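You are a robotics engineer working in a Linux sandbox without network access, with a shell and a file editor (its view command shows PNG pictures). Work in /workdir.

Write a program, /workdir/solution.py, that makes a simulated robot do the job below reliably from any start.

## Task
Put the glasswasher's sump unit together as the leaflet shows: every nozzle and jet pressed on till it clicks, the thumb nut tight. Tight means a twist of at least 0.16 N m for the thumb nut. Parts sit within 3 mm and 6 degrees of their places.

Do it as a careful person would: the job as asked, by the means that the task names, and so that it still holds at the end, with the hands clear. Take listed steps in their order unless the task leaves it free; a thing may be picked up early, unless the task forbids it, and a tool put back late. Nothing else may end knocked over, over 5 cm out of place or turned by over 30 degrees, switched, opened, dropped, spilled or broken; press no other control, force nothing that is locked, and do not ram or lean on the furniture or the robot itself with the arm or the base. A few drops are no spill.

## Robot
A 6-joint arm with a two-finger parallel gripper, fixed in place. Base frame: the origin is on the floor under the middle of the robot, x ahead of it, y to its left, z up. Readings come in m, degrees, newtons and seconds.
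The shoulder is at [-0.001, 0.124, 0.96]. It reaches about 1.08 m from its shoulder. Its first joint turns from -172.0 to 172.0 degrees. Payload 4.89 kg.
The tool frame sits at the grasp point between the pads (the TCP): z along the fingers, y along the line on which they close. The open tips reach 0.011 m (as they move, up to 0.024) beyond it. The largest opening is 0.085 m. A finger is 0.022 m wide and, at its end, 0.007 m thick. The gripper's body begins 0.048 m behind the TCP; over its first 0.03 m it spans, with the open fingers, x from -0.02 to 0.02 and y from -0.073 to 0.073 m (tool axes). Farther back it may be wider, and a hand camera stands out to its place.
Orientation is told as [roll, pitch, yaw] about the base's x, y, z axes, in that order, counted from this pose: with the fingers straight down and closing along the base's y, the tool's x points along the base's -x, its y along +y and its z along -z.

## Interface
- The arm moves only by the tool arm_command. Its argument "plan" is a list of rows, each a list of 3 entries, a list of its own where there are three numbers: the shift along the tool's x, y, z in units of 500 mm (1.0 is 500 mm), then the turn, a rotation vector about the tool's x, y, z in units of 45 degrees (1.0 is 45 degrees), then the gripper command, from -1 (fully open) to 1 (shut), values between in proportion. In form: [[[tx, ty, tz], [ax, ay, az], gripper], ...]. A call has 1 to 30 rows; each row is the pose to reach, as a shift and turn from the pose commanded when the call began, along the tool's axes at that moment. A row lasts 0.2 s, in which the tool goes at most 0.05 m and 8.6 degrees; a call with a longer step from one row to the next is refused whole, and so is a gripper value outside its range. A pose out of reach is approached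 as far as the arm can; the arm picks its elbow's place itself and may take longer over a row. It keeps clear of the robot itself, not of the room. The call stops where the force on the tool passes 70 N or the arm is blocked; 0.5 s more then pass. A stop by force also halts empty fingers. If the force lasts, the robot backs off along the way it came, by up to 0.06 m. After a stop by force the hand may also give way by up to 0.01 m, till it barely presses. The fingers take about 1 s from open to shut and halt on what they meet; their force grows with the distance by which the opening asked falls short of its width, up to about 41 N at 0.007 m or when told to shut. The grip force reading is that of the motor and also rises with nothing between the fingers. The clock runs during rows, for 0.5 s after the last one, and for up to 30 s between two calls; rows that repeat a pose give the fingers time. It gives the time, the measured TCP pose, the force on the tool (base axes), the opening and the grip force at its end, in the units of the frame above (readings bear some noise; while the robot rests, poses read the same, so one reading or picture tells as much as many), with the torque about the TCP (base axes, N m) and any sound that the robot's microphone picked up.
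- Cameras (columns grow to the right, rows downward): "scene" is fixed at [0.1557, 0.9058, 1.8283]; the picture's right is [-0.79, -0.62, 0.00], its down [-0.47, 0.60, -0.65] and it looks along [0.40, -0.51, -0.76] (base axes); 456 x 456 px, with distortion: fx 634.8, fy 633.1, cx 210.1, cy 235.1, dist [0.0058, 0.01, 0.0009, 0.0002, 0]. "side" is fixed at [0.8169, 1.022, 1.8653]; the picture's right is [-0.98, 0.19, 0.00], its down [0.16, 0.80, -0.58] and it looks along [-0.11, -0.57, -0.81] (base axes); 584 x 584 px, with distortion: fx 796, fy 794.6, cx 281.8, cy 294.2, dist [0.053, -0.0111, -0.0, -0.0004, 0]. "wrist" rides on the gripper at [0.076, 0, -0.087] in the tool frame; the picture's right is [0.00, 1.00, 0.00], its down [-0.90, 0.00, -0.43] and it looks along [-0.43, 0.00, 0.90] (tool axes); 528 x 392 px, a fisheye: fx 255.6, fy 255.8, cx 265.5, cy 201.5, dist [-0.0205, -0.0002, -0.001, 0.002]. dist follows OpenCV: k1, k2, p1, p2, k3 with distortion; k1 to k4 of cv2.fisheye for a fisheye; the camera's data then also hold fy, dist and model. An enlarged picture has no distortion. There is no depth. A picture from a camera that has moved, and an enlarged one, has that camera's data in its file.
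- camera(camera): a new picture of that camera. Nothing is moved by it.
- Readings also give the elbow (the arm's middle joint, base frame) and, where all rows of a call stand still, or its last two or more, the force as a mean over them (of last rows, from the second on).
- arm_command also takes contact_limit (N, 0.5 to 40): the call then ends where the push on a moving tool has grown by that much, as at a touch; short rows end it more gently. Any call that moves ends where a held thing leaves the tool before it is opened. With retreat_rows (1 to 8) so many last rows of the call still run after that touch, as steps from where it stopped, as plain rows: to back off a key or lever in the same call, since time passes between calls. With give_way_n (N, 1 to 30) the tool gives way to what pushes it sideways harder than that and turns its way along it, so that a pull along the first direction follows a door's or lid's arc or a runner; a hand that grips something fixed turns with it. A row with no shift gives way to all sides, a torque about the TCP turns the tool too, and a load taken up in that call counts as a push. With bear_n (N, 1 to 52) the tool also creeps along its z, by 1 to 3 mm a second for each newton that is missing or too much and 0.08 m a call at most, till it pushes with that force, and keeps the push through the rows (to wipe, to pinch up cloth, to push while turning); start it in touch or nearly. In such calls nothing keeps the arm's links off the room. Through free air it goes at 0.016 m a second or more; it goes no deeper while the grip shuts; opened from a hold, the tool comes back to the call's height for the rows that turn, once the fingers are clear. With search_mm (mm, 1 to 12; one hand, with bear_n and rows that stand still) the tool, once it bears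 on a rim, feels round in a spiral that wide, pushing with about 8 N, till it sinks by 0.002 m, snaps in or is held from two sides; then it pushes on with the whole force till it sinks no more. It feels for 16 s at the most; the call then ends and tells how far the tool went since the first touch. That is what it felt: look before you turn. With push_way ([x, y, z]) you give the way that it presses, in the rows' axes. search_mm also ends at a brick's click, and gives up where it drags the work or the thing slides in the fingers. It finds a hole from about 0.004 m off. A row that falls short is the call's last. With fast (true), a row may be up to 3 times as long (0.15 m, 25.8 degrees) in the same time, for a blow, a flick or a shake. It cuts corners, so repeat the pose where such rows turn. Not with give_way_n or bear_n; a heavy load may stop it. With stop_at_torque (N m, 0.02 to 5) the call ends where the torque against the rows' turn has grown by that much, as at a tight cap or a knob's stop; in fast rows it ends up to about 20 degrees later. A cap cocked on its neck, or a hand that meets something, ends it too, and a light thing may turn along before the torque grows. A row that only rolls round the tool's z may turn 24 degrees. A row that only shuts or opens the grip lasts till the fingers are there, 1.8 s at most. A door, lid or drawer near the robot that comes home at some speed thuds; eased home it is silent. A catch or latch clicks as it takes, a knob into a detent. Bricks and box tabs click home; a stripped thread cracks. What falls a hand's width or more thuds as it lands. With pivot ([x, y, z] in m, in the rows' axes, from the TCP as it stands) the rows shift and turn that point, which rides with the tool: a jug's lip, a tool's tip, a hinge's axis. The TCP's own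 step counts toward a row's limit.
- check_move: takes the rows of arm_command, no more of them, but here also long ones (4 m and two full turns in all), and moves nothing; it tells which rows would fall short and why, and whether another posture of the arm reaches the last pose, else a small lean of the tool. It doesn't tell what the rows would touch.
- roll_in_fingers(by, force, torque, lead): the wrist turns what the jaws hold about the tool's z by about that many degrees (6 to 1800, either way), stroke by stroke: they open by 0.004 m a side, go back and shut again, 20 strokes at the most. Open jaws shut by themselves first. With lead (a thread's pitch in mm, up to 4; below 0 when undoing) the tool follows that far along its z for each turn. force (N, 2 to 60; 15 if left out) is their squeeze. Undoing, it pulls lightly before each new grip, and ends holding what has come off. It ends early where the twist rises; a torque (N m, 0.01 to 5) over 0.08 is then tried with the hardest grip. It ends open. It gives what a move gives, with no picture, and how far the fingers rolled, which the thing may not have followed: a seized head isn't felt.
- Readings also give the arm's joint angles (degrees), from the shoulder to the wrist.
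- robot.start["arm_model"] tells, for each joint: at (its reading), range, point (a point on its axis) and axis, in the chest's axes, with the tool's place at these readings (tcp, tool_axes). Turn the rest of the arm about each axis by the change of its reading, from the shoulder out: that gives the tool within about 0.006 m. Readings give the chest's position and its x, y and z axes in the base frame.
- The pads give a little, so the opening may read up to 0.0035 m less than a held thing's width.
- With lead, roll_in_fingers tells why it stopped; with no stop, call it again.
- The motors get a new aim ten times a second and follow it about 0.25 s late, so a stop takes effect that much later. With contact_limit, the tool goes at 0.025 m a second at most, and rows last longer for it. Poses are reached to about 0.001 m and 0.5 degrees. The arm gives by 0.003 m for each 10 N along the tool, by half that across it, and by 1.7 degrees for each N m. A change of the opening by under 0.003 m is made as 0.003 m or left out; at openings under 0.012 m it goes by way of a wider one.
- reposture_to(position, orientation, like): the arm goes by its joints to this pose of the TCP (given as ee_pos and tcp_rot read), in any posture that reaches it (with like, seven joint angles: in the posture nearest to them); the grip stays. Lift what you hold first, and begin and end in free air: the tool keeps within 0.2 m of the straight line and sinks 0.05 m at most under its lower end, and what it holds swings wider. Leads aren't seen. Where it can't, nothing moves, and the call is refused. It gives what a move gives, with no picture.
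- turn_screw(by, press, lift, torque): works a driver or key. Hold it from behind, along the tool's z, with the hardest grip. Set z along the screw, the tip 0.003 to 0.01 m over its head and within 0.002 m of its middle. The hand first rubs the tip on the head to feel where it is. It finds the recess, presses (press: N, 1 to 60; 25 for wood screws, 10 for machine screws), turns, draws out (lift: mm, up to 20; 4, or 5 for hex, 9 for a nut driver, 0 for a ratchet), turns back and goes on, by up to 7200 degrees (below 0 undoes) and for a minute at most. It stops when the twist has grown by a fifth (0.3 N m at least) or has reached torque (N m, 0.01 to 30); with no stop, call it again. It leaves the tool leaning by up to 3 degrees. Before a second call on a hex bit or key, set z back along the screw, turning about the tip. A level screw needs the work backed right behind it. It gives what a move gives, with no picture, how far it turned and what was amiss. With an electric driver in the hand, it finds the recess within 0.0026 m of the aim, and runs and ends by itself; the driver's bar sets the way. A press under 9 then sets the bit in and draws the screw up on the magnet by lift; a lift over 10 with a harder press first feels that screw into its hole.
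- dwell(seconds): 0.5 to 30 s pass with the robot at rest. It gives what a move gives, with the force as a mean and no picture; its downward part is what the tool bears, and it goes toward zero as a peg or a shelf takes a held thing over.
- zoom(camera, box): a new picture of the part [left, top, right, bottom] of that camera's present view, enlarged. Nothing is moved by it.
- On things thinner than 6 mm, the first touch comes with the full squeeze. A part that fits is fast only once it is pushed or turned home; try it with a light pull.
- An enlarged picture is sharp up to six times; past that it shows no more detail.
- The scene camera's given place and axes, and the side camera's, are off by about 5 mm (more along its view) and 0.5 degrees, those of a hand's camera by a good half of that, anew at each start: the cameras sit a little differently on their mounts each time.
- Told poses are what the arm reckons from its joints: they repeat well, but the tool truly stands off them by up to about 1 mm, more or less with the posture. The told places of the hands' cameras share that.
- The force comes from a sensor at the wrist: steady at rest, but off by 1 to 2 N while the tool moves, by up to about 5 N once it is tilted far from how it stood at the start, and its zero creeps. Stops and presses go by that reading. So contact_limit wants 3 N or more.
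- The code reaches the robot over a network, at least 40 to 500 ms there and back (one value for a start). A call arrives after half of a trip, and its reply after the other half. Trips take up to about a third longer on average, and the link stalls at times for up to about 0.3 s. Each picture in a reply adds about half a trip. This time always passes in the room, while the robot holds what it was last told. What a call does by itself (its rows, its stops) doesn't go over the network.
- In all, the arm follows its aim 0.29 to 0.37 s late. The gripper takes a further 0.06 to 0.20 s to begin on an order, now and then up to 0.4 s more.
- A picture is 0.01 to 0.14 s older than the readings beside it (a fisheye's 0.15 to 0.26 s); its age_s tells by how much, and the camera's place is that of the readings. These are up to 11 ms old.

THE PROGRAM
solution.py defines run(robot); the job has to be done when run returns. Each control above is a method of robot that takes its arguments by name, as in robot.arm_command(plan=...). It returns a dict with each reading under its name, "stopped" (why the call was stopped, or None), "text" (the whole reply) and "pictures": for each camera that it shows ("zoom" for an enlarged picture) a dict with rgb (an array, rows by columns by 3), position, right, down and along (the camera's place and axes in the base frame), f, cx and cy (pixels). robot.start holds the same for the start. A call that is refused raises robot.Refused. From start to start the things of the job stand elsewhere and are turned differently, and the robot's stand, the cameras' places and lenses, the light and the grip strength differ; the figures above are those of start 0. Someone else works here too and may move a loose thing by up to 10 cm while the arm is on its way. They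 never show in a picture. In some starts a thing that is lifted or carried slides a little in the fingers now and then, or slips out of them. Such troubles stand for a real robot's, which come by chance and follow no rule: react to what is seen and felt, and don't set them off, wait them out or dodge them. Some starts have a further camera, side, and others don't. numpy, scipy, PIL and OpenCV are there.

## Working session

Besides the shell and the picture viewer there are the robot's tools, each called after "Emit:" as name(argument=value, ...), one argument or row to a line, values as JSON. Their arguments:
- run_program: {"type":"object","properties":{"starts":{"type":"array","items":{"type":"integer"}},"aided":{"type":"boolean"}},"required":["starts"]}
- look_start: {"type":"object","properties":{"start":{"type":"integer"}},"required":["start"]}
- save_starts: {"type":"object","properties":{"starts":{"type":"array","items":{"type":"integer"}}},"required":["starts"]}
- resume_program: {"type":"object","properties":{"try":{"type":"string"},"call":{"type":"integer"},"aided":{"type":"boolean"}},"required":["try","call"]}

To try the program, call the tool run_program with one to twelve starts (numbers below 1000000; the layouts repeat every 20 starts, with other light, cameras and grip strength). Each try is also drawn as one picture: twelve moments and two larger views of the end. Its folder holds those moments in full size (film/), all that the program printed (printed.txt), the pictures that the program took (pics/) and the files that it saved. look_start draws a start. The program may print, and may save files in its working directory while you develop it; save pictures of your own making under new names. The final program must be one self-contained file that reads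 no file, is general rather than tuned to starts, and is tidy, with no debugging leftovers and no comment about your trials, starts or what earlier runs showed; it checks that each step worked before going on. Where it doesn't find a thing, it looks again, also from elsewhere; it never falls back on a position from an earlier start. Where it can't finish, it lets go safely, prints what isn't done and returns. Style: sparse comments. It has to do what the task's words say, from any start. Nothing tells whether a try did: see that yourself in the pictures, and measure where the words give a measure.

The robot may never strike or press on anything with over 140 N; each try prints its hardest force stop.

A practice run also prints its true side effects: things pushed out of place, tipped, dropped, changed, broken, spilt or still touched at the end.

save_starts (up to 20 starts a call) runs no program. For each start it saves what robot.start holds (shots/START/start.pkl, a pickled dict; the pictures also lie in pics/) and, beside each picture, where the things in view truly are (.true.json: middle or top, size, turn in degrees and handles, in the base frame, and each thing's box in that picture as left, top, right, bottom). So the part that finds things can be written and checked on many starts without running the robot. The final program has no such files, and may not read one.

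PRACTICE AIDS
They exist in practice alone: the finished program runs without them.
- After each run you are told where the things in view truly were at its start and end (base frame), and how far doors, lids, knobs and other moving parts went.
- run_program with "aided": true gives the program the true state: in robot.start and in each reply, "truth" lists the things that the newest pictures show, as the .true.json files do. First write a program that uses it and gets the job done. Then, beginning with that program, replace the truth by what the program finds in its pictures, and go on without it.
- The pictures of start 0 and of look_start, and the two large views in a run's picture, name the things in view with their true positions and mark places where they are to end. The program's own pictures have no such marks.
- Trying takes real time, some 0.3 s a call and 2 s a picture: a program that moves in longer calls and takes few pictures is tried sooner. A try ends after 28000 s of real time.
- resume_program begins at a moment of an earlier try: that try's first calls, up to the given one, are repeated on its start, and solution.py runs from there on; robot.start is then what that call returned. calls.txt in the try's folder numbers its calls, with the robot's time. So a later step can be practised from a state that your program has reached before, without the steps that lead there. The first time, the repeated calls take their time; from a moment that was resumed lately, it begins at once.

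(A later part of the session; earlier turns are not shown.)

```bash
cd /workdir && cat src/c_view.py src/d_fit.py
```

```text
class View:
    """A picture with its camera; mount corrects the told place and axes of the hand camera."""

    def __init__(self, picture, mount=np.zeros(6)):
        self.picture = picture
        self.rgb = np.ascontiguousarray(picture["rgb"])
        self.smooth = cv2.GaussianBlur(self.rgb.astype(np.float32), (0, 0), 1.0)
        self.focal = np.array([picture["f"], picture.get("fy", picture["f"])])
        self.middle = np.array([picture["cx"], picture["cy"]])
        self.told = Rotation.from_matrix([picture[k] for k in ("right", "down", "along")]).as_matrix()
        self.remount(mount)

    def remount(self, mount):
        self.axes = turn(mount[3:]) @ self.told
        self.eye = np.asarray(self.picture["position"]) + mount[:3] @ self.told

    def project(self, points):
        v = (points - self.eye) @ self.axes.T
        k = self.picture.get("dist")
        if self.picture.get("model") == "fisheye":
            t = np.arctan2(np.linalg.norm(v[..., :2], axis=-1), v[..., 2])[..., None]
            xy = unit(v[..., :2]) * t * np.polyval([*k[::-1], 1], t * t)
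        else:
            xy = v[..., :2] / np.maximum(v[..., 2:], 1e-3)
            if k is not None:
                xy = xy * np.polyval([k[1], k[0], 1], np.minimum((xy * xy).sum(-1, keepdims=True), 1))
        return self.middle + self.focal * xy

    def ray(self, pixel):
        return np.append((pixel - self.middle) / self.focal, 1) @ self.axes

    def at_height(self, ray, z):
        return self.eye + ray * (z - self.eye[2]) / ray[2]

    def shows(self, pixels, margin=2):
        return ((pixels >= margin) & (pixels < np.array(self.rgb.shape[1::-1]) - 1 - margin)).all(-1)

    def colours(self, points):
        return sample(self.smooth, self.project(points))


def sample(image, pixels):
    where = np.asarray(pixels, np.float32)
    values = cv2.remap(image, where if where.ndim == 3 else where[None], None, cv2.INTER_LINEAR,
                       borderMode=cv2.BORDER_REPLICATE)
    return values if where.ndim == 3 else values[0]


def grid(centre, axes, half_x, half_y, step):
    x, y = np.meshgrid(np.arange(-half_x, half_x, step), np.arange(-half_y, half_y, step), indexing="ij")
    return centre + x[..., None] * axes[:, 0] + y[..., None] * axes[:, 1]


def hsv(rgb):
    """Hue in degrees, saturation from 0 to 1, and brightness."""
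    rgb = np.asarray(rgb, np.float32)
    return np.moveaxis(cv2.cvtColor(rgb.reshape(-1, 1, 3), cv2.COLOR_RGB2HSV).reshape(rgb.shape), -1, 0)


def is_green(rgb):
    hue, saturation, value = hsv(rgb)
    return (hue > 95) & (hue < 175) & (saturation > 0.2) & (value > 25)


def outline(view, shape, pose, margin=2):
    """The shape's visible edges: their points in the room, their pixels and their normals in the picture."""
    parts = [lathe.edges((view.eye - pose.at) @ pose.axes) for lathe in shape]
    points = pose.point(np.vstack([p for p, _ in parts]))
    pixels = view.project(points)
    along = unit(view.project(points + 1e-5 * np.vstack([t for _, t in parts]) @ pose.axes.T) - pixels)
    shown = view.shows(pixels, margin)
    return points[shown], pixels[shown], np.c_[along[:, 1], -along[:, 0]][shown]


def edge_field(image):
    """The direction of the edge at each pixel, as a doubled angle, weighted from 0 to 1 by its contrast."""
    image = np.log(image + 15)
    gx, gy = (cv2.Sobel(image, cv2.CV_32F, *order) / 8 for order in ((1, 0), (0, 1)))
    field = np.dstack([(gx * gx - gy * gy).sum(2), 2 * (gx * gy).sum(2)])
    size = np.sqrt(np.linalg.norm(field, axis=2, keepdims=True)) + 1e-6
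    return field / (size * (size + 0.04))


def slide(view, shape, pose, search):
    """The pose at the same height, within search, whose outline best matches the picture."""
    points, pixels, normals = outline(view, shape, pose)
    if len(points) < 20:
        return pose
    middle = points.mean(0)
    span = int(np.clip(search * view.focal[0] / ((middle - view.eye) @ view.axes[2]), 2, 160))
    field = edge_field(view.smooth)
    field = cv2.GaussianBlur(field, (0, 0), 0.8) - 0.7 * cv2.GaussianBlur(field, (0, 0), 5)
    field = np.pad(field, ((span, span + 1), (span, span + 1), (0, 0)))
    score = np.zeros((2 * span + 1, 2 * span + 1), np.float32)
    for (u, v), (nx, ny) in zip(np.round(pixels).astype(int), normals):
        score += field[v:v + 2 * span + 1, u:u + 2 * span + 1] @ np.float32([nx * nx - ny * ny, 2 * nx * ny])
    shift = np.array(np.unravel_index(score.argmax(), score.shape))[::-1] - span
    return Pose(pose.at + view.at_height(view.ray(view.project(middle) + shift), middle[2]) - middle, pose.axes)


def nearest_edges(view, pixels, normals, reach):
    """How far along each normal the picture has an edge, and how clear it is, from 0 to 1."""
    steps = np.arange(-reach - 1, reach + 1.1, 0.5)
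    line = pixels[:, None] + steps[:, None] * normals[:, None]
    sideways = (normals[:, ::-1] * [1, -1])[:, None]
    profile = np.mean([sample(view.smooth, line + s * sideways) for s in (-1.5, 0, 1.5)], 0)
    slope = np.linalg.norm(profile[:, 2:] - profile[:, :-2], axis=2)
    before, here, after, steps = slope[:, :-2], slope[:, 1:-1], slope[:, 2:], steps[2:-2]
    peaks = here * (here >= before) * (here > after)
    best = np.arange(len(pixels)), np.argmax(np.sqrt(peaks) * np.exp(-0.5 * (steps / reach) ** 2), 1)
    fine = (before - after)[best] / np.minimum((before - 2 * here + after)[best], -1e-6)
    return steps[best[1]] + 0.25 * np.clip(fine, -1, 1), np.clip((peaks[best] - 1.5) / 3, 0, 1)


def fit(view, shape, pose, search=0.006, rise=0.0, sway=0.0, spin=0.0):
    """Refines a pose on a picture's edges; rise (m), sway and spin (degrees) say how unsure the rest of it is."""
    if search:
        pose = slide(view, shape, pose, search)
    doubt = np.maximum([0.01, 0.01, rise, *np.radians([sway, sway, spin])], 1e-7)
    moved = np.zeros(6)
    for reach in (5, 4, 3, 2, 2, 2):
        points, pixels, normals = outline(view, shape, pose, reach + 2)
        if len(points) < 20:
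            return Pose(pose.at, pose.axes)
        offsets, clear = nearest_edges(view, pixels, normals, reach)
        pivot = pose.point(UP * ((points.mean(0) - pose.at) @ pose.axes[:, 2]))
        nudges = [*np.eye(3), *(np.cross(axis, points - pivot) for axis in np.eye(3))]
        slopes = np.stack([((view.project(points + 1e-6 * n) - pixels) * normals).sum(1) for n in nudges], 1) * 1e6
        step = np.zeros(6)
        for _ in range(5):
            weights = 0.2 * clear / (1 + ((offsets - slopes @ step) / (0.3 * reach)) ** 2) ** 2
            step = np.linalg.solve(slopes.T * weights @ slopes + np.diag(doubt ** -2),
                                   slopes.T * weights @ offsets - moved / doubt ** 2)
        moved += step
        quality = np.mean(clear * (np.abs(offsets - slopes @ step) < 1.2))
        pose = Pose(pivot + step[:3] + turn(step[3:]) @ (pose.at - pivot), turn(step[3:]) @ pose.axes, quality)
    return pose


def dark_discs(view):
    """The middle and the radius, in pixels, of each dark round patch."""
    grey = view.smooth.max(2)
    dark = (grey < 0.38 * cv2.morphologyEx(grey, cv2.MORPH_CLOSE, np.ones((121, 121)))).astype(np.uint8)
    dark = cv2.morphologyEx(dark, cv2.MORPH_OPEN, cv2.getStructuringElement(cv2.MORPH_ELLIPSE, (11, 11)))
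    for contour in cv2.findContours(dark, cv2.RETR_EXTERNAL, cv2.CHAIN_APPROX_NONE)[0]:
        middle, radius = cv2.minEnclosingCircle(contour)
        if cv2.contourArea(contour) > 0.65 * np.pi * radius ** 2:
            yield np.array(middle), radius


def find_plate(view):
    """The plate, from the two drain holes whose distance gives its height."""
    best = None
    discs = list(dark_discs(view))
    for large, large_radius in discs:
        for small, small_radius in discs:
            if 1.3 < large_radius / small_radius < 2.4 and 6 < apart(large, small) / large_radius < 11:
                a, b = (view.at_height(view.ray(pixel), view.eye[2] - 1) - view.eye for pixel in (large, small))
                axes = level(heading(a - b) - 90)
                hole = view.eye + a * apart(FILTER_SEAT, PIPE_SEAT) / apart(a, b)
                pose = fit(view, PLATE, Pose(hole - axes @ FILTER_SEAT - UP * SOCKET_FLOOR, axes), 0, 0.01, 0, 2)
                if pose.quality > (best.quality if best else 0.4):
                    best = pose
    return best


def solve_mount(views, plate):
    """The hand camera's error of place and axes, the plate, and the misfit, from views of the spindle."""
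    mount, tip = np.zeros(6), plate.point(UP * SHAFT_END)
    for search in (0.01, 0.002):
        sights = []
        for view in views:
            view.remount(mount)
            seen = fit(view, SPINDLE, Pose(tip - UP * SHAFT_END, plate.axes), search, rise=search / 5)
            if seen.quality > 0.35:
                sights.append((view, view.project(seen.point(UP * SHAFT_END))))
        if len(sights) < len(views) - 2:
            return mount, plate, np.inf

        def misfit(x):
            errors = [x[:3] / 0.003, x[3:6] / 0.006]
            for view, pixel in sights:
                view.remount(x[:6])
                errors.append(np.cross(unit(view.ray(pixel)), x[6:] - view.eye) / (0.15 * MM))
            return np.concatenate(errors)

        result = least_squares(misfit, np.r_[mount, tip], loss="soft_l1", f_scale=2, x_scale=MM)
        mount, tip = result.x[:6], result.x[6:]
    return mount, Pose(tip - UP * SHAFT_END, plate.axes), 0.15 * MM * np.sqrt(np.mean(result.fun[6:] ** 2))
```

```bash
cd /workdir && cat src/e_room.py src/e_spot.py
```

```text
def find_workplace(views):
    """Roughly where the middle between the two green trays is; x points away from the robot."""
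    masks = [cv2.morphologyEx(is_green(v.smooth).astype(np.float32), cv2.MORPH_OPEN, np.ones((3, 3))) for v in views]
    best, places, green = 0, None, None
    for z in np.arange(0.5, 0.95, 0.005):
        points = grid(np.array([0.55, 0, z]), np.eye(3), 0.65, 1.1, 0.01)
        pixels = [view.project(points) for view in views]
        votes = sum((sample(m, p) > 0.5) & v.shows(p) for v, m, p in zip(views, masks, pixels))
        agreement = (votes > 1).sum() / ((votes > 0).sum() + 100)
        if agreement > best:
            best, places, green = agreement, points, votes > 0
    if best < 0.15:
        return None
    labels, count = ndimage.label(ndimage.binary_closing(green))
    trays = sorted((places[labels == k + 1] for k in range(count)), key=len)[-2:]
    if len(trays) < 2 or len(trays[0]) < 200:
        return None
    a, b = (tray.mean(0) for tray in trays)
    middle = (a + b) / 2
    return Pose(middle, level(heading(middle) + wrap(heading(a - b) + 90 - heading(middle), 180)))




@dataclass(eq=False)
class Block:
    """An obstacle: a prism on a rounded rectangle, or only a wall of that thickness along its outline."""
    pose: Pose
    half: tuple
    height: float
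    rounding: float = 0.0
    wall: float = 0.0

    def outside(self, points):
        beyond = np.abs((points - self.pose.at) @ self.pose.axes[:, :2]) - self.half + self.rounding
        return np.linalg.norm(np.maximum(beyond, 0), axis=-1) + np.minimum(beyond.max(-1), 0) - self.rounding

    def distance(self, points):
        aside = self.outside(points)
        if self.wall:
            aside = np.abs(aside + self.wall / 2) - self.wall / 2
        above = (points - self.pose.at) @ self.pose.axes[:, 2] - self.height
        return np.hypot(np.maximum(aside, 0), np.maximum(above, 0)) + np.minimum(np.maximum(aside, above), 0)


def blend(views, points, feature):
    """The mean of a feature of the colours at those points, over the views that show them."""
    pixels = [view.project(points) for view in views]
    shown = [view.shows(p, 12) for view, p in zip(views, pixels)]
    total = sum(feature(sample(view.smooth, p)) * mask for view, p, mask in zip(views, pixels, shown))
    return total / np.maximum(sum(shown), 1)


def find_trays(views, place):
    points = grid(place.point(UP * 0.008), place.axes, 0.3, 0.6, 0.002)
    green = ndimage.binary_opening(blend(views, points, is_green) > 0.5)
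    labels, count = ndimage.label(ndimage.binary_closing(green, iterations=2))
    trays = []
    for patch in (points[labels == k + 1] for k in range(count)):
        if len(patch) > 5000:
            middle, size, yaw = cv2.minAreaRect(np.float32(patch[:, :2]))
            pose = Pose(np.array([*middle, place.at[2]]), level(yaw))
            trays.append(Block(pose, np.divide(size, 2), TRAY_RIM, 0.018, 0.005))
    return trays


def find_walls(views, place):
    """Walls beside the trays, known by the long dark seam where they meet the table."""
    def seam(colours):
        value = ndimage.uniform_filter1d(np.log(colours.max(2) + 10), 9, axis=0)
        depth = np.minimum(np.roll(value, 5, 1), np.roll(value, -5, 1)) - value
        return np.clip(depth / 0.2, 0, 1) * (np.roll(hsv(colours)[1], 8, 1) < 0.3)

    walls = []
    for side in (-1, 1):
        axes = place.axes * [side, side, 1]
        points = grid(place.point([0, side * 0.57, 0]), axes, 0.19, 0.15, 0.002)
        marks = blend(views, points, seam)
        lines = []
        for yaw in np.arange(-8, 8, 0.25):
            out = (points - place.at) @ (level(yaw) @ axes[:, 1])
            votes, bins = np.histogram(out, np.arange(0.44, 0.7, 0.002), weights=marks / len(marks))
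            lines.append((votes.max(), bins[votes.argmax()], yaw))
        votes, out, yaw = max(lines)
        if votes > 0.5:
            walls.append(Block(Pose(place.at, level(yaw) @ axes, votes).shifted([0, out + 1, 0]), (3, 1), 3))
    return walls


def find_leaflet(views, place):
    """The leaflet, a bright sheet that leans back behind the plate, with all that is under it."""
    edge = np.linspace(-1, 1, 24)[:, None] * [0, LEAFLET_HALF[1], 0]
    flank = np.linspace(0.01, 0.15, 8)[:, None] * [1, 0, 0]
    border = np.vstack([edge, edge[0] + flank, edge[-1] + flank])
    inward = np.repeat([[1, 0, 0], [0, 1, 0], [0, -1, 0]], [24, 8, 8], 0)
    feet = grid(place.point([0.27, -0.02, 0]), place.axes, 0.11, 0.13, 0.005).reshape(-1, 1, 3)
    greys = [np.log(cv2.GaussianBlur(view.smooth.min(2), (0, 0), 2) + 10) for view in views]
    best = Pose(place.at, place.axes, -np.inf)
    for yaw in np.arange(-16, 17, 2):
        axes = level(yaw) @ place.axes @ turn([0, -np.radians(LEAFLET_SLOPE), 0])
        total, count = 0, 0
        for view, grey in zip(views, greys):
            inner, outer = (view.project(feet + (border + k * inward) @ axes.T) for k in (0.005, -0.008))
            shown = view.shows(inner) & view.shows(outer)
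            total += np.clip((sample(grey, inner) - sample(grey, outer)) / 0.25, -1, 1) * shown
            count += shown
        score = (total / np.maximum(count, 1)).mean(1)
        if score.max() > best.quality:
            best = Pose(feet[score.argmax(), 0], axes, score.max())
    return [Block(best.shifted([LEAFLET_HALF[0], 0, 0]), LEAFLET_HALF, 0.005)] if best.quality > 0.4 else []


class Room:
    """What stands on and around the table."""

    def __init__(self, views, place, plate):
        self.table, self.plate = plate.at[2], plate
        self.trays = find_trays(views, place)
        self.fences = find_walls(views, place) + find_leaflet(views, place)

    def slab(self):
        return Block(self.plate, PLATE_HALF, PLATE_TOP, 0.015)

    def floor(self, at, kind):
        """The height at which a loose part stands there; the rings lie on rails."""
        if self.slab().outside(at) < 0:
            return self.table + PLATE_TOP
        if any(tray.outside(at) < 0 for tray in self.trays):
            return self.table + (RAIL_TOP if kind is RING else TRAY_FLOOR)
        return self.table

    def is_open(self, at):
        taken = [self.plate.point(seat) for seat in (FILTER_SEAT, PIPE_SEAT, np.zeros(3))]
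        return all(apart(at, place) > 0.028 for place in taken) and all(f.distance(at) > 0 for f in self.fences)


class TopView:
    """The part of a picture within radius of a point, as seen from straight above with pixels of 1 mm."""

    def __init__(self, view, around, radius):
        self.view = view
        self.points = grid(around + UP * 0.02, np.eye(3), radius + 0.03, radius + 0.03, MM)
        pixels = view.project(self.points)
        flat, shown = sample(view.smooth, pixels), view.shows(pixels)
        self.inside = shown & (np.linalg.norm((self.points - around)[..., :2], axis=2) < radius)
        self.field = edge_field(flat)
        hue, saturation, value = hsv(flat)
        shade = value / (cv2.medianBlur(value.astype(np.uint8), 91) + 1.0)
        plain = saturation < np.where(is_green(flat), 0.24, 0.3)
        lines = np.ones((1, 7)), np.ones((7, 1)), np.eye(5), np.eye(5)[::-1]
        dots = value < 0.9 * np.min([cv2.morphologyEx(value, cv2.MORPH_CLOSE, np.uint8(line)) for line in lines], 0)
        yellow = (np.abs(hue - 47) < 15) & (saturation > 0.42)
        paints = {"pitch": shade < 0.27,
                  "black": (shade > 0.27) & (shade < 0.68) & (saturation * value < 18),
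                  "white": plain & (shade > 1.15),
                  "grey": plain & (shade > 0.7),
                  "dotted": plain & ndimage.binary_dilation(dots, iterations=5),
                  "blue": (np.abs(hue - 215) < 22) & (saturation > 0.4),
                  "yellow": yellow,
                  "brass": ndimage.binary_dilation(yellow, iterations=4, mask=value > 235),
                  "red": (np.abs(wrap(hue - 2)) < 14) & (saturation > 0.38)}
        self.paints = {colour: np.float32(mask & shown) for colour, mask in paints.items()}

    def faces(self, kind):
        """Rays to where the picture has a round face of the kind's size and colour, each with its score."""
        inner, outer, height = kind.face
        if self.paints[kind.colour].sum() < outer ** 2 - inner ** 2:
            return []
        depth = self.view.eye[2] - self.points[0, 0, 2]
        y, x = np.mgrid[-32:33, -32:33] * (depth + 0.017 - height * MM) / depth
        r, angle = np.hypot(x, y), np.arctan2(y, x)
        face = np.float32((r >= inner) & (r < outer - 0.5))
        rims = sum(np.exp(-0.5 * (r - rim) ** 2) for rim in (inner, outer) if rim)
        roundness = sum(cv2.filter2D(self.field[..., k], -1, np.float32(rims * wave(2 * angle) / rims.sum()))
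                        for k, wave in enumerate((np.cos, np.sin)))
        painted = cv2.filter2D(self.paints[kind.colour], -1, face / face.sum())
        score = (roundness + 0.3 * painted) * (painted > 0.5) * self.inside
        peaks = (score > 0.33) & (score == cv2.dilate(score, np.ones((int(3 * outer),) * 2)))
        best = np.argsort(-score[peaks])[:kind.count + 3]
        return zip(self.points[peaks][best] - self.view.eye, score[peaks][best])


def bar_axes(view, kind, at):
    """Which way an arm with its hub at that place points, or None where no bar leaves the hub."""
    angles = np.radians(np.arange(0, 180, 0.5))[:, None, None]
    along = np.concatenate([np.cos(angles), np.sin(angles), 0 * angles], 2)
    spine = at + UP * (kind.height - 0.006) + along * np.outer([-1, 1], np.arange(0.028, 0.12, 0.004)).reshape(-1, 1)
    left, right, inner_left, inner_right = (np.log(view.colours(spine + np.cross(UP, along) * kind.radius * k) + 15)
                                            for k in (0.8, -0.8, 0.25, -0.25))
    contrast = np.minimum(np.linalg.norm(inner_left - left, axis=2), np.linalg.norm(inner_right - right, axis=2))
    contrast -= np.linalg.norm(inner_left - inner_right, axis=2)
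    score = np.mean(np.clip(contrast / 0.2, 0, 1) * view.shows(view.project(spine)), 1)
    score = ndimage.gaussian_filter1d(score, 2, mode="wrap")
    return level(score.argmax() / 2) if score.max() > 0.3 else None


@dataclass(eq=False)
class Part:
    kind: Kind
    pose: Pose
    score: float = 0.0

    def top(self):
        return self.pose.point(UP * self.kind.height)

    def blocks(self):
        radius, height = self.kind.radius, self.kind.height
        hub = Block(self.pose, (radius, radius), height, radius)
        if not self.kind.pegs:
            return [hub]
        return [hub, Block(self.pose, (self.kind.pegs[-1] * MM + 0.02, 0.6 * radius), height - 0.006)]


def strongest(parts, position):
    """Of the parts that claim the same position, the ones that are seen best."""
    kept = []
    for part in sorted(parts, key=lambda part: -part.score):
        if all(apart(position(part), position(other)) > 0.7 * (part.kind.radius + other.kind.radius) for other in kept):
            kept.append(part)
    return kept


def spot(view, room, around, radius):
    """The loose parts that stand upright within radius of a point on the table."""
    top, found = TopView(view, around, radius), []
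    for kind in KINDS:
        rise = UP * kind.face[2] * MM
        for ray, score in top.faces(kind):
            floor = room.floor(view.at_height(ray, room.table + rise[2] + TRAY_FLOOR / 2), kind)
            at = view.at_height(ray, floor + rise[2]) - rise
            axes = bar_axes(view, kind, at) if kind.pegs else np.eye(3)
            rim = grid(at + rise, np.eye(3), kind.radius, kind.radius, 1.99 * kind.radius)
            if axes is not None and room.is_open(at) and view.shows(view.project(rim)).all():
                pose = fit(view, kind.shape, Pose(at, axes), 0.004, spin=2 if kind.pegs else 0)
                if pose.quality > 0.55:
                    found.append(Part(kind, pose, pose.quality + score + 0.4 * bool(kind.pegs)))
    return strongest(found, lambda part: view.at_height(part.top() - view.eye, room.table))
```

```bash
cd /workdir && cat src/f_arm.py; sed -n 1,330p src/g_job.py
```

```text
WIDEST = 0.085
PALM = 0.048
HOUSING = 0.048
STIFFNESS = 10 / 0.003
CALIBRATION = [(90, 0, 0.03, 0.17), (90, 0, 0, 0.035), (90, 0, 0.076, 0.035), (0, 0, 0.076, 0.035), (0, -22, 0.02, 0.04),
               (0, 20, 0.02, 0.04), (0, 0, 0, 0.035), (-90, 0, 0, 0.035), (-90, 0, 0.076, 0.035), (-90, 0, 0.03, 0.17)]


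def tip_reach(opening):
    """How far the fingertips stand beyond the TCP; they swing on links."""
    return np.sqrt(0.0571 ** 2 - (opening / 2 - 0.0053) ** 2) - 0.0326


def hand_points(opening):
    """Points on the hull of fingers, gripper and camera, in tool axes."""
    tip, y = tip_reach(opening), opening / 2
    half = [(x, y + out, tip - back) for x in (-0.011, 0, 0.011)
            for out, back in ((0, 0), (0.007, 0), (0.013, 0.006), (0.014, 0.02), (0.016, 0.035))]
    half += [(x, out, z) for x in (-0.018, 0.018) for out, z in (
        (y + 0.032, tip - 0.044), ((y + 0.105) / 2, -0.05), (0.073, -0.08), (0.02, -PALM))]
    half += [(x, 0.016, z) for x in (-0.054, 0.07, 0.099) for z in (-0.083, -0.118)]
    half += [(0.04 * np.cos(a), 0.04 * np.sin(a), z) for a in np.linspace(0, np.pi, 5) for z in (-0.1, -0.18)]
    return np.vstack([half, np.multiply(half, [1, -1, 1])])


class Arm:
    """Moves the hand to poses in the base frame and takes pictures with its camera."""

    def __init__(self, robot):
        self.robot = robot
        self.reading = robot.start
        self.aim = self.pose()
        self.opening, self.clicks = WIDEST, 0
        self.mount = np.zeros(6)
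        self.lens = View(robot.start["pictures"]["wrist"])
        self.lens.eye = (self.lens.eye - self.aim.at) @ self.aim.axes
        self.lens.axes = self.lens.axes @ self.aim.axes
        model = robot.start["arm_model"]
        points, across = np.array([*model["point"], model["tcp"]]), np.array(model["axis"][1])
        self.base = points[0] + robot.start["chest position"]
        self.offset, self.wrist_offset = (points[6] - points[0]) @ across, (points[5] - points[4]) @ across
        self.upper_arm, self.forearm = (np.linalg.norm(np.cross(points[i + 1] - points[i], across)) for i in (2, 3))
        self.wrist_length, self.hand_length = (abs((points[7] - points[5]) @ model["axis"][i]) for i in (5, 6))

    def pose(self):
        rotation = Rotation.from_euler("xyz", self.reading["tcp_rot"], degrees=True)
        return Pose(np.array(self.reading["ee_pos"]), rotation.as_matrix() @ hand_axes(0))

    def force(self):
        return np.array(self.reading["contact_force"])

    def width(self):
        return self.reading["gripper_width"]

    def twist(self, pose):
        """The hand's yaw, counted from the direction in which the arm reaches out."""
        out = pose.at - self.base
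        swing = heading(out) - np.degrees(np.arcsin(min(self.offset / np.hypot(*out[:2]), 1)))
        return wrap(heading(pose.axes[:, 1]) - 90 - swing)

    def joints(self, pose):
        """The middles of the wrist's three housings, or None where the pose is out of reach."""
        wrist = pose.point([0, 0, -self.hand_length])
        out = wrist - self.base
        if np.hypot(*out[:2]) < 2 * self.offset or abs(self.twist(pose)) > 160:
            return None
        across = level(heading(out) - np.degrees(np.arcsin(self.offset / np.hypot(*out[:2]))))[:, 1]
        second = wrist - self.wrist_length * unit(np.cross(pose.axes[:, 2], across))
        stretch = np.linalg.norm(np.cross(second - self.base, across)) / (self.upper_arm + self.forearm)
        if not 0.2 < stretch < 0.988:
            return None
        return np.array([wrist, second + 0.02 * across, second - (self.wrist_offset + 0.04) * across])

    def call(self, control, **arguments):
        self.reading = control(**arguments)
        self.clicks += any(sound in str(self.reading.get("heard")) for sound in ("snap", "click"))

    def command(self, poses, **limits):
        """Runs through the poses, one to a row; tells whether it got to the last."""
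        grip = float(np.clip(1 - 2 * self.opening / WIDEST, -1, 1))
        for first in range(0, len(poses), 30):
            rows = poses[first:first + 30]
            plan = [[((p.at - self.aim.at) @ self.aim.axes / 0.5).tolist(),
                     (Rotation.from_matrix(self.aim.axes.T @ p.axes).as_rotvec(degrees=True) / 45).tolist(), grip]
                    for p in rows]
            self.call(self.robot.arm_command, plan=plan, **limits)
            self.aim, now = rows[-1], self.pose()
            give = 0.007 + 2 * np.linalg.norm(self.force()) / STIFFNESS
            if self.reading["stopped"] or np.linalg.norm(now.at - self.aim.at) > give:
                self.aim = now
                return False
        return True

    def rows(self, stops, step):
        poses = [self.aim]
        for stop in stops:
            start = poses[-1]
            rotation = Rotation.from_matrix(stop.axes @ start.axes.T).as_rotvec()
            length = max(np.linalg.norm(stop.at - start.at) / step, np.degrees(np.linalg.norm(rotation)) / 8)
            count = int(length + 0.999)
            poses += [Pose(start.at + (stop.at - start.at) * k / count, turn(rotation * k / count) @ start.axes)
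                      for k in range(1, count + 1)]
        return poses[1:] or [stops[-1]]

    def move(self, *stops, step=0.04, rest=1, **limits):
        return self.command(self.rows(stops, step) + [stops[-1]] * rest, **limits)

    def settle(self, pose):
        """Moves the free hand there, and corrects the aim, as the robot never tells its commanded pose."""
        for _ in range(4):
            if not self.move(pose, step=0.008):
                raise Retry("the hand was held up")
            now = self.pose()
            error, skew = now.at - pose.at, Rotation.from_matrix(now.axes @ pose.axes.T).as_rotvec()
            self.aim = Pose(pose.at + 0.5 * error, turn(0.5 * skew) @ pose.axes)
            if np.hypot(*error[:2]) < 0.0007 and np.degrees(np.linalg.norm(skew)) < 0.6:
                break

    def lower(self, pose, limit=4, step=0.002):
        """Goes down to the pose, or till the push has grown by limit; tells how far above it the hand is."""
        if not self.move(pose.raised(self.aim.at[2] - pose.at[2]), pose, step=step, contact_limit=limit):
            if "row's line" in self.reading["text"]:
                self.aim = pose.raised(self.aim.at[2] - pose.at[2])
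        return self.pose().at[2] - pose.at[2]

    def jaws(self, opening):
        self.opening = float(np.clip(opening, 0, WIDEST))
        self.command([self.aim])

    def screw(self, torque):
        """Turns the nut between the fingers on for a while; tells whether its twist rose to the torque."""
        self.call(self.robot.roll_in_fingers, by=1800, force=20, torque=torque, lead=THREAD_PITCH / MM)
        self.aim, self.opening = self.pose(), self.width()
        return "rose to the torque" in self.reading["text"]

    def wait(self, seconds=0.5):
        self.call(self.robot.dwell, seconds=seconds)

    def picture(self):
        return View(self.robot.camera(camera="wrist")["pictures"]["wrist"], self.mount)

    def look(self, point, radius):
        """An enlarged picture of the ball with that radius around the point."""
        now = self.pose()
        point = (point - now.at) @ now.axes
        size = np.array(self.lens.rgb.shape[1::-1])
        angle = np.arctan(radius / np.linalg.norm(point - self.lens.eye))
        half = int(np.clip(self.lens.focal[0] * angle, size[0] / 12, size[1] / 2))
        middle = np.clip(self.lens.project(point), half, size - half).astype(int)
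        box = [*(middle - half).tolist(), *(middle + half).tolist()]
        return View(self.robot.zoom(camera="wrist", box=box)["pictures"]["zoom"], self.mount)

    def with_eye_at(self, eye, axes):
        return Pose(eye - axes @ self.lens.eye, axes)




# The hand's lean, and how far off the middle of the fingers a part is taken, from the best to the worst.
STANCES = [(0, 0), (0, 0.003), (0, -0.003), (0, 0.006), (0, -0.006), (10, 0.003), (18, 0.005), (25, 0.006), (32, 0.006)]


class Job:
    def __init__(self, robot):
        self.robot, self.arm = robot, Arm(robot)
        self.place = self.room = self.held = self.last_seen = None
        self.loose, self.fitted = [], []

    # Getting about

    def blocks(self, but=None):
        plate = self.room.plate
        posts = [(FILTER_SEAT, 0.03, SOCKET_RIM), (PIPE_SEAT, 0.021, SOCKET_RIM),
                 (np.zeros(3), 0.018, SHOULDER), (np.zeros(3), 0.008, SHAFT_END), (np.zeros(3), 0.005, SPINDLE_TOP)]
        return ([Block(plate.shifted(at), (r, r), height, r) for at, r, height in posts]
                + [self.room.slab()] + self.room.trays + self.room.fences
                + [block for part in self.loose + self.fitted if part is not but for block in part.blocks()])

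    def clearance(self, poses, opening, blocks, load=np.zeros((0, 3))):
        """The least room that hand, wrist and load have at these poses; more is asked far from the fingertips."""
        joints = [self.arm.joints(pose) for pose in poses]
        if any(housings is None for housings in joints):
            return -1.0
        hull = np.vstack([hand_points(opening), load])
        margins = np.r_[np.clip(-0.12 * hull[:, 2], 0, 0.012), [HOUSING + 0.015] * 3]
        points = np.array([np.vstack([pose.point(hull), housings]) for pose, housings in zip(poses, joints)])
        return min((block.distance(points) - margins).min() for block in blocks)

    def load(self):
        if not self.held:
            return np.zeros((0, 3))
        hull = [grid(block.pose.point(UP * z), block.pose.axes, *np.add(block.half, 1e-4), min(block.half))
                for block in self.held.blocks() for z in (0, block.height)]
        return np.vstack([points.reshape(-1, 3) for points in hull])

    def in_reach(self, pose):
        """The pose, drawn level towards the robot as far as the arm needs."""
        inward = unit((self.arm.base - pose.at) * [1, 1, 0])
        drawn = (Pose(pose.at + inward * pull, pose.axes) for pull in np.arange(0, 0.3, 0.01))
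        return next((nearer for nearer in drawn if self.arm.joints(nearer) is not None), pose)

    def routes(self, goal):
        """Ways up, across and down to the goal, the low and straight ones first."""
        arm, start = self.arm, self.arm.aim
        swing = heading(goal.at - arm.base) - heading(start.at - arm.base) + arm.twist(goal) - arm.twist(start)
        swing += wrap(heading(goal.axes[:, 1]) - heading(start.axes[:, 1]) - swing)
        for z in np.arange(0, 0.26, 0.03) + max(start.at[2], goal.at[2]):
            first, last = (self.in_reach(end.raised(z - end.at[2])) for end in (start, goal))
            rise, fall = (self.in_reach(end.raised(min(z - end.at[2], 0.04))) for end in (start, goal))
            halfway = level(swing / 2) @ start.axes
            yield [rise, first, Pose((first.at + last.at) / 2, halfway), last, fall, goal]
            for middle in (last.at, first.at, np.append(self.place.point([-0.1, -0.1, 0])[:2], z)):
                yield [rise, first, *(Pose(middle, axes) for axes in (start.axes, halfway, goal.axes)), last, fall, goal]

    def travel(self, goal):
        arm, blocks, load = self.arm, self.blocks() if self.room else [], self.load()
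        if not blocks:
            top = arm.aim.raised(max(0, goal.at[2] - arm.aim.at[2]))
            return self.go(top, goal)
        wanted = min(0.02, self.clearance([arm.aim, goal], arm.opening, blocks, load) - 0.001)
        for route in self.routes(goal):
            if self.clearance(arm.rows(route, 0.015), arm.opening, blocks, load) > wanted:
                return self.go(*route)
        raise Retry("no free way")

    def go(self, *route, **options):
        if not self.arm.move(*route, **options):
            raise Retry("the hand was held up on its way")

    # Looking

    def vantage(self, point, height):
        """Takes the camera above a point on the table."""
        axes = hand_axes(heading(self.place.axes[:, 0]))
        eyes = (point + (self.place.at - point) * k + UP * height for k in np.arange(0, 1, 0.05))
        poses = (self.in_reach(self.arm.with_eye_at(eye, axes)) for eye in eyes)
        self.travel(next(pose for pose in poses
                         if not self.room or self.clearance([pose], WIDEST, self.blocks()) > 0.02))

    def calibrate(self, plate):
        """Corrects the hand camera's mounting from views of the spindle; gives the plate, or None if it moved."""
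        arm, tip, views = self.arm, plate.point(UP * SPINDLE_TOP), []
        for yaw, lean, ahead, height in CALIBRATION:
            axes = hand_axes(heading(self.place.axes[:, 0]) + yaw, lean)
            pose = Pose(tip - axes @ [ahead, 0, height], axes)
            if arm.joints(pose) is not None:
                self.go(pose, rest=2)
                views.append(arm.look(tip - UP * 0.012, 0.02))
                if fit(views[-1], SPINDLE, plate, 0.012, rise=0.003).quality < 0.25:
                    return None
        mount, plate, misfit = solve_mount(views, plate)
        note("misfit", misfit, len(views))
        if misfit < 0.0004:
            arm.mount = mount
            return plate
        return None

    def find_room(self):
        arm = self.arm
        self.place = find_workplace([View(self.robot.start["pictures"][name]) for name in ("scene", "wrist")])
        for y in (0, 0, 0.06, -0.06, 0):
            self.vantage(self.place.point([-0.08, y, 0]), 0.42)
            plate = find_plate(arm.look(self.place.point([-0.03, y, 0]), 0.2))
            plate = plate and self.calibrate(plate)
            if plate:
                break
        else:
            raise Failed("the sump plate wasn't found")
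        self.place.at[2] = plate.at[2]
        tiles = []
        for y in (-0.28, 0, 0.28):
            self.vantage(self.place.point([-0.06, y, 0]), 0.44)
            middles = [self.place.point([x, 1.25 * y, 0]) for x in (-0.07, 0.17)]
            tiles += [(arm.look(middle, 0.21), middle) for middle in middles]
        self.room = Room([view for view, _ in tiles], self.place, plate)
        self.loose = strongest([part for view, middle in tiles for part in spot(view, self.room, middle, 0.28)],
                               lambda part: part.pose.at)

    def scan(self, middle, height, radius):
        """Looks at a patch of the table and takes stock of the loose parts on it."""
        self.arm.opening = WIDEST
        self.vantage(middle, height)
        found = spot(self.arm.look(middle, radius), self.room, middle, 1.3 * radius)
        note("scan", [(p.kind.name, p.pose.at.round(3).tolist()) for p in found])
        self.loose = found + [part for part in self.loose if apart(part.pose.at, middle) > 0.6 * radius
                              and all(apart(part.pose.at, new.pose.at) > 0.012 for new in found)]

    def search(self, kind):
        """Looks for a part around where it was last, then all over the table."""
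        last = np.append((self.place.at if self.last_seen is None else self.last_seen)[:2], self.room.table)
        patches = [self.place.point([x, y, 0]) for x in (-0.12, 0.15) for y in np.linspace(-0.42, 0.36, 4)]
        for middle in [last] + sorted(patches, key=lambda patch: apart(patch, last)):
            self.scan(middle, 0.36, 0.18)
            if any(part.kind is kind for part in self.loose):
                return
        raise Failed(f"no {kind.name} is to be seen")

    def find_unit(self):
        """Measures anew where the plate is and how the arms on it are turned."""
        room, sockets = self.room, ((FILTER_SEAT, FILTER_SOCKET), (PIPE_SEAT, PIPE_SOCKET))
        for x, y, search in ((-0.04, 0, 0.015), (-0.04, 0, 0.12), (-0.08, 0.07, 0.12), (0.02, -0.07, 0.12)):
            self.vantage(room.plate.point([x, y, 0]), 0.42)
            view, ends = self.arm.look(room.plate.point([-0.02, 0, 0.05]), 0.17 + search / 2), []
            for seat, socket_shape in sockets:
                tops = [(part.kind.shape, part.pose, np.zeros(3)) for part in self.fitted
                        if apart(part.pose.at, room.plate.point(seat)) < 0.01]
                shape, pose, offset = tops[-1] if tops else (socket_shape, room.plate, seat)
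                ends.append(fit(view, shape, slide(view, shape, pose, search), 0.012).shifted(offset))
            note("unit", ends[0].quality, ends[1].quality, apart(ends[0].at, ends[1].at))
            span = apart(ends[0].at, ends[1].at) - apart(FILTER_SEAT, PIPE_SEAT)
            if abs(span) < 0.003 and min(end.quality for end in ends) > 0.4:
                break
        else:
            raise Failed("the sump plate wasn't found again")
        axes = level(heading(ends[0].at - ends[1].at) - 90)
        middle = (ends[0].at + ends[1].at - axes @ (FILTER_SEAT + PIPE_SEAT)) / 2
        plate = Pose(np.append(middle[:2], room.table), axes)
        note("plate", plate, room.plate)
        if max(apart(plate.point(seat), room.plate.point(seat)) for seat, _ in sockets) > 0.0025:
            for part in self.fitted:
                part.pose = plate @ room.plate.inverse() @ part.pose
            room.plate = plate
        for part in self.fitted:
            if part.kind.pegs:
                shape = part.kind.shape
                guesses = [part.pose @ Pose(np.zeros(3), level(yaw)) for yaw in (0, -3, 3, -6, 6, -9, 9, -12, 12)]
                seen = max((fit(view, shape, guess, 0, spin=4) for guess in guesses), key=lambda pose: pose.quality)
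                note("arm", seen, part.pose)
                part.pose = Pose(part.pose.at, seen.axes)

    # Taking

    def grasp(self, part):
        """The pose and the opening that take the part with the most room and the least lean."""
        kind, arm = part.kind, self.arm
        blocks = [block for block in self.blocks(part) if block.height > 0.06 or block.distance(part.top()) < 0.3]
        yaws = heading(part.pose.axes[:, 0]) + np.array([0, 180]) if kind.pegs else np.arange(0, 360, 10)
        if kind is RING:
            yaws = heading(self.place.axes[:, 0]) + np.array([-10, 0, 10, 170, 180, 190])
        options = []
        for lean, inset in STANCES[:1] if kind.pegs else STANCES:
            tips = part.pose.at + UP * (kind.hold_at + (0.011 - inset) * np.sin(np.radians(lean)))
            for yaw in yaws:
                axes = hand_axes(yaw, lean)
                pose = Pose(tips - axes @ [inset, 0, tip_reach(kind.width)], axes)
                shut = self.clearance([pose], kind.width, blocks)
                for gap in (0.007, 0.003) if shut > 0 else ():
                    opening = kind.width + 2 * gap
                    free = min(shut, self.clearance([pose.raised(z) for z in (0, 0.02, 0.06)], opening, blocks))
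                    merit = min(free, 0.004) + 0.03 * min(free, 0.04) + 0.2 * (gap - abs(inset)) - 6e-5 * lean
                    options.append((merit - 6e-6 * abs(arm.twist(pose)), free, pose, opening))
            _, free, pose, opening = max(options, key=lambda option: option[0], default=(0, 0, None, None))
            if free > 0.003:
                break
        if free <= 0:
            raise Retry(f"there is no room to take the {kind.name}")
        note("grasp", lean, inset, free)
        return pose, opening

    def pick(self, part):
        kind, arm = part.kind, self.arm
        self.last_seen = part.pose.at
        try:
            pose, opening = self.grasp(part)
            arm.opening, above = opening, kind.height - kind.hold_at
            self.travel(pose.raised(above + 0.03))
        finally:
            self.loose.remove(part)
        seen = fit(arm.look(part.top(), 0.09 if kind.pegs else 0.035), kind.shape, part.pose, 0.008, rise=0.0005,
                   spin=2 if kind.pegs else 0)
        note("seen", seen, part.pose)
        if seen.quality < 0.38 or apart(seen.at, part.pose.at) > 0.006:
            raise Retry(f"the {kind.name} isn't where it was")
        seen.at[2] = part.pose.at[2]
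        pose = seen @ part.pose.inverse() @ pose
        arm.settle(pose.raised(above + 0.006))
        if arm.lower(pose, step=0.004) > 0.002:
            raise Retry("the fingers met something")
        arm.jaws(0)
        if abs(arm.width() - kind.width) > 0.0015:
            arm.jaws(opening)
            raise Retry(f"the fingers didn't get the {kind.name}")
        self.held = Part(kind, arm.pose().inverse() @ seen)
        self.held.pose.at[1] = 0
        self.go(arm.aim.raised(0.04), step=0.015, rest=0)
        self.check_grip()

    def check_grip(self):
        if self.arm.width() < 0.003:
            kind, self.held = self.held.kind, None
            raise Retry(f"the {kind.name} slipped out")
        self.last_seen = self.arm.aim.at

    def check_held(self):
        """Measures how the part sits in the fingers."""
        self.check_grip()
        kind, arm = self.held.kind, self.arm
        guess = arm.pose() @ self.held.pose
        view = arm.look(guess.point(UP * kind.height / 2), 0.09 if kind.pegs else kind.radius + 0.012)
        seen = fit(view, kind.shape, guess, 0.005, rise=0.003, sway=5, spin=3 if kind.pegs else 0)
        note("held", arm.pose().inverse() @ seen, self.held.pose)
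        if seen.quality > 0.3:
            self.held.pose = arm.pose().inverse() @ seen

    def held_square(self):
        """Whether the part sits straight and deep enough in the fingers to be pressed on."""
        pose, kind = self.held.pose, self.held.kind
        return tilt(-pose.axes) < 6 and abs(pose.at[0]) < 0.0045 and pose.at[2] - tip_reach(kind.width) < kind.hold_at + 0.003

    def set_down(self):
        """Stands the held part on the freest spot of a tray nearby."""
        arm, kind, blocks = self.arm, self.held.kind, self.blocks()
        spots = np.vstack([grid(tray.pose.point(UP * TRAY_FLOOR), tray.pose.axes, *tray.half, 0.01).reshape(-1, 3)
                           for tray in self.room.trays])
        free = np.min([block.distance(spots) * (0.25 if block in self.room.fences else 1) for block in blocks], 0)
        at = spots[np.argmax(np.minimum(free, 0.06) - 0.05 * np.linalg.norm(spots - arm.aim.at, axis=1))]
        homes = [Pose(at, level(yaw)) @ self.held.pose.inverse() for yaw in range(0, 360, 10)]
        home = homes[self.roomiest([[pose, pose.raised(0.05)] for pose in homes], kind.width + 0.014)]
        self.travel(home.raised(0.025))
        stand = home @ self.held.pose
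        self.check_held()
        home = stand @ self.held.pose.inverse()
        self.go(home.raised(0.008), step=0.01, rest=0)
        arm.lower(home.raised(-0.002), 3, 0.0015)
        arm.jaws(kind.width + 0.014)
        self.held = None
        self.loose.append(Part(kind, stand))
        self.go(arm.aim.raised(kind.height + 0.02), step=0.015, rest=0)
        return self.loose[-1]

    def take(self, kind):
        note("----", kind.name)
        if not any(part.kind is kind for part in self.loose):
            self.search(kind)
        self.pick(min((part for part in self.loose if part.kind is kind),
                      key=lambda part: apart(part.pose.at, self.place.at)))

    # Fitting

    def carrier(self, seat):
        return next((part.pose for part in self.fitted if part.kind is seat.carrier), self.room.plate)

    def target(self, seat):
        return self.carrier(seat) @ Pose(seat.offset, level(seat.yaw))

    def roomiest(self, choices, opening):
        """Of several lists of poses, the index of the one with room for the hand and little turning to do."""
        arm, blocks = self.arm, self.blocks()
        sight = np.linspace(arm.lens.eye, [0.02, 0, 0], 12)
        efforts = [abs(arm.twist(poses[0])) + abs(arm.twist(poses[0]) - arm.twist(arm.aim)) for poses in choices]
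        return int(np.argmax([min(self.clearance(poses, opening, blocks, sight), 0.012) - 1e-5 * effort
                              for poses, effort in zip(choices, efforts)]))

    def bring(self, seat):
        """Looks at the seat and the held part and lines them up; gives the hand's pose with the part home."""
        arm, kind, carrier = self.arm, seat.kind, self.carrier(seat)
        spins = [Pose(np.zeros(3), level(yaw)) for yaw in range(0, 360, 180 if kind.pegs else 10)]
        choices = []
        for spin in spins:
            home = self.target(seat) @ spin @ self.held.pose.inverse()
            aside = level(heading(home.axes[:, 1]) - 90) @ [0.03, 0.035 * bool(kind.pegs), seat.mouth + 0.03]
            choices.append([home.raised(0.015), home.raised(0.1), Pose(home.at + aside, home.axes)])
        best = self.roomiest(choices, kind.width + 0.012)
        self.travel(choices[best][-1])
        self.check_held()
        view = arm.look(self.target(seat).point(UP * seat.mouth), kind.radius + 0.012)
        seen = fit(view, seat.guide, carrier, 0.01, rise=0.0003)
        note("seat", seen, carrier)
        if seen.quality < 0.45:
            self.find_unit()
            raise Retry(f"the seat of the {kind.name} isn't where it was")
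        target = Pose(np.append(seen.point(seat.offset)[:2], self.target(seat).at[2]), self.target(seat).axes)
        home = target @ spins[best] @ self.held.pose.inverse()
        self.go(home.raised(seat.mouth + 0.02), step=0.02, rest=0)
        arm.settle(home.raised(seat.mouth + 0.004))
        self.check_grip()
        return target, home

    def insert(self, seat, home):
        """Lowers the part over its guide; where it catches on the rim, it is tried a little to each side."""
        arm = self.arm
        if seat.guide is SPINDLE:
            home = home.raised(max(self.room.table + SPINDLE_TOP - PALM + 0.004 - home.at[2], 0))
        for k in range(14):
            aim = Pose(home.at + level(137.5 * k)[:, 0] * 0.00045 * np.sqrt(k), home.axes)
            left = arm.lower(aim.raised(-0.0015), step=0.003 if seat.mouth > 0.03 else 0.0015) - 0.0015
```

```bash
cd /workdir && sed -n '331,$p' src/g_job.py; cat dev/x_debug.py dev/x_probe.py dev/build.sh dev/log.sh dev/pics.py
```

```text
            note("left", left)
            if left < seat.proud + 0.003:
                return aim
            self.go(arm.aim.raised(0.003), rest=0)
        self.go(home.raised(seat.mouth + 0.015), step=0.01)
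        raise Retry(f"the {seat.kind.name} didn't go on")

    def press(self, home):
        """Presses the held nozzle or jet down till it clicks, against the arm's drift under the load."""
        arm, clicks = self.arm, self.arm.clicks
        for depth in (0.012, 0.008, 0.006, 0.004, 0.004):
            push = (arm.pose().at - home.at) * [1, 1, 0] + UP * depth
            if not arm.move(Pose(arm.aim.at - push, home.axes), step=0.005, rest=0):
                break
            if arm.clicks > clicks or arm.force()[2] > HARDEST_PRESS - 6:
                break
        self.go(home.raised(arm.pose().at[2] - home.at[2] + 0.001), step=0.008)
        note("clicked", arm.clicks - clicks)
        return arm.clicks > clicks

    def put(self, seat):
        arm, kind = self.arm, seat.kind
        if seat.proud and not self.held_square():
            self.pick(self.set_down())
        target, home = self.bring(seat)
        home = self.insert(seat, home)
        if kind in (NOZZLE, JET) and not self.press(home):
            raise Retry(f"the {kind.name} didn't click")
        part, self.held = Part(kind, target), None
        if kind is NUT:
            if not any(arm.screw(NUT_TORQUE) for _ in range(5)):
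                raise Failed("the thumb nut doesn't get tight")
        else:
            arm.jaws(kind.width + 0.012)
        self.go(arm.aim.raised(target.at[2] + max(kind.height, seat.mouth) + 0.045 - arm.aim.at[2]), step=0.02)
        self.fitted.append(part)
        view = arm.look(part.top(), kind.radius + 0.015)
        note("done", fit(view, kind.shape[:1], part.pose, 0.004, rise=0.003, sway=3), part.pose)

    def recover(self):
        arm = self.arm
        arm.move(arm.aim.raised(0.03), step=0.01)

    def assemble(self):
        self.find_room()
        for seat in LEAFLET:
            for _ in range(4):
                try:
                    if not self.held:
                        self.take(seat.kind)
                    self.put(seat)
                    break
                except Retry as trouble:
                    note("RETRY", trouble)
                    print("Trying again:", trouble)
                    self.recover()
            else:
                raise Failed(f"the {seat.kind.name} couldn't be fitted")
        self.find_unit()


def run(robot):
    try:
        Job(robot).assemble()
    except Failed as failure:
        print("Not done:", failure)


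import pickle, re, time
_LOG = open("log.txt", "w")
def note(*a):
    out = []
    if len(a) == 3 and isinstance(a[1], Pose):
        r = Rotation.from_matrix(a[1].axes @ a[2].axes.T).as_rotvec(degrees=True)
        out = [a[0], f"q={a[1].quality:.2f} at={np.round(a[1].at*1000,1).tolist()} d={np.round((a[1].at-a[2].at)*1000,1).tolist()} r={np.round(r,1).tolist()}"]
    else:
        out = [f"{x*1000:.1f}" if isinstance(x, (float, np.floating)) else str(x) for x in a]
    print("#", *out, file=_LOG, flush=True)

class _Spy:
    def __init__(self, robot):
        self._r, self.start, self.Refused, self.n = robot, robot.start, robot.Refused, 0
    def __getattr__(self, name):
        def call(**k):
            r = getattr(self._r, name)(**k); self.n += 1
            arg = {a: (len(b) if a == "plan" else b) for a, b in k.items() if a not in ("camera", "box")}
            if "ee_pos" in r and name not in ("zoom", "camera"):
                extra = [l for l in r["text"].splitlines() if not re.match(r"(time_s|ee_pos|tcp_rot|contact_force|moment|gripper_width|grip_force|joint angles|elbow|chest)", l)]
                print(self.n, name.replace("arm_command", "mv"), *[f"{a}={b}" for a, b in arg.items()], f"t={r['time_s']:.0f}", np.round(np.array(r["ee_pos"]) * 1000, 1).tolist(), np.round(r["tcp_rot"], 1).tolist(), "F", np.round(r["contact_force"], 1).tolist(), "M", np.round(r["moment"], 2).tolist(), f"w={r['gripper_width']*1000:.1f}", "|", " ".join(extra), file=_LOG, flush=True)
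            else:
                print(self.n, name, file=_LOG, flush=True)
            return r
        return call

_run = run
_Job = Job
_jobs = []
class Job(_Job):
    def __init__(self, robot):
        super().__init__(robot); _jobs.append(self)
def run(robot):
    t = time.process_time()
    try:
        _run(_Spy(robot))
    finally:
        note("mount", _jobs[0].arm.mount.tolist(), "cpu", int(time.process_time() - t))


LEAFLET = LEAFLET[3:9]
_find = Job.find_room
def _probe(self):
    _find(self); arm=self.arm
    if abs(self.room.plate.at[0]-0.704)>0.01: return
    tray=min(self.room.trays,key=lambda t:t.pose.at[1])
    k=int(np.argmax(tray.half)); d=tray.pose.axes[:,k]*np.sign(-tray.pose.axes[0,k]); edge=tray.pose.at+d*tray.half[k]+[0,0.05,0]
    edge=edge-d*tray.outside(edge); arm.opening=0; out=[]
    for o in (-22,-19,-17,-15,-13,-10,0,8,10,12,14):
        p=Pose(edge+d*o*MM+UP*tip_reach(0),hand_axes(heading(-d)))
        self.travel(p.raised(0.022)); h=arm.lower(p.raised(-0.002),3)-0.002
        out.append((round(float(tray.outside(arm.pose().at))*1000,1),round(float(h)*1000,1))); arm.move(p.raised(0.022))
    print(out)
Job.find_room=_probe
#!/bin/bash
cd /workdir; cat src/*.py "$@" > solution.py; python3 -m py_compile solution.py
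#!/bin/bash
# usage: log.sh dir from to
sed -n "$2,$3p" /workdir/runs/$1/log.txt | grep -v ' zoom$' | sed -e 's/joints allow a turn[^]]*]//' -e 's/mean force: [^]]*]//' -e 's/the force on the tool changed by as much as was asked; the commanded pose now lies on the row.s line, as far along as the tool got/TOUCH/' -e 's/, / /g' -e 's/ plan=/ /' -e 's/contact_limit/lim/' | cut -c1-${4:-260}
import sys; sys.path.insert(0,'/workdir/dev')
import glob,cv2,re
from sheet import sheet
d=sys.argv[1]; calls=[int(l.split()[0]) for l in open(f'/workdir/runs/{d}/log.txt') if re.match(r'\d+ (zoom|camera)$',l)]
fs=[f for f in sorted(glob.glob(f'/workdir/runs/{d}/pics/*.png')) if not f.split('/')[-1].startswith('000')]
m=dict(zip(calls,fs)); want=[]
for a in sys.argv[2:]:
    want+=[c for c in calls if int(a.split('-')[0])<=c<=int(a.split('-')[-1])]
n=len(want)
sheet([cv2.imread(m[c])[::-1,::-1,::-1].copy() for c in want],'/workdir/dev/a.png',min(n,3 if n<=6 else 4 if n<=12 else 6),420 if n<=6 else 340 if n<=12 else 250,[str(c) for c in want])
```

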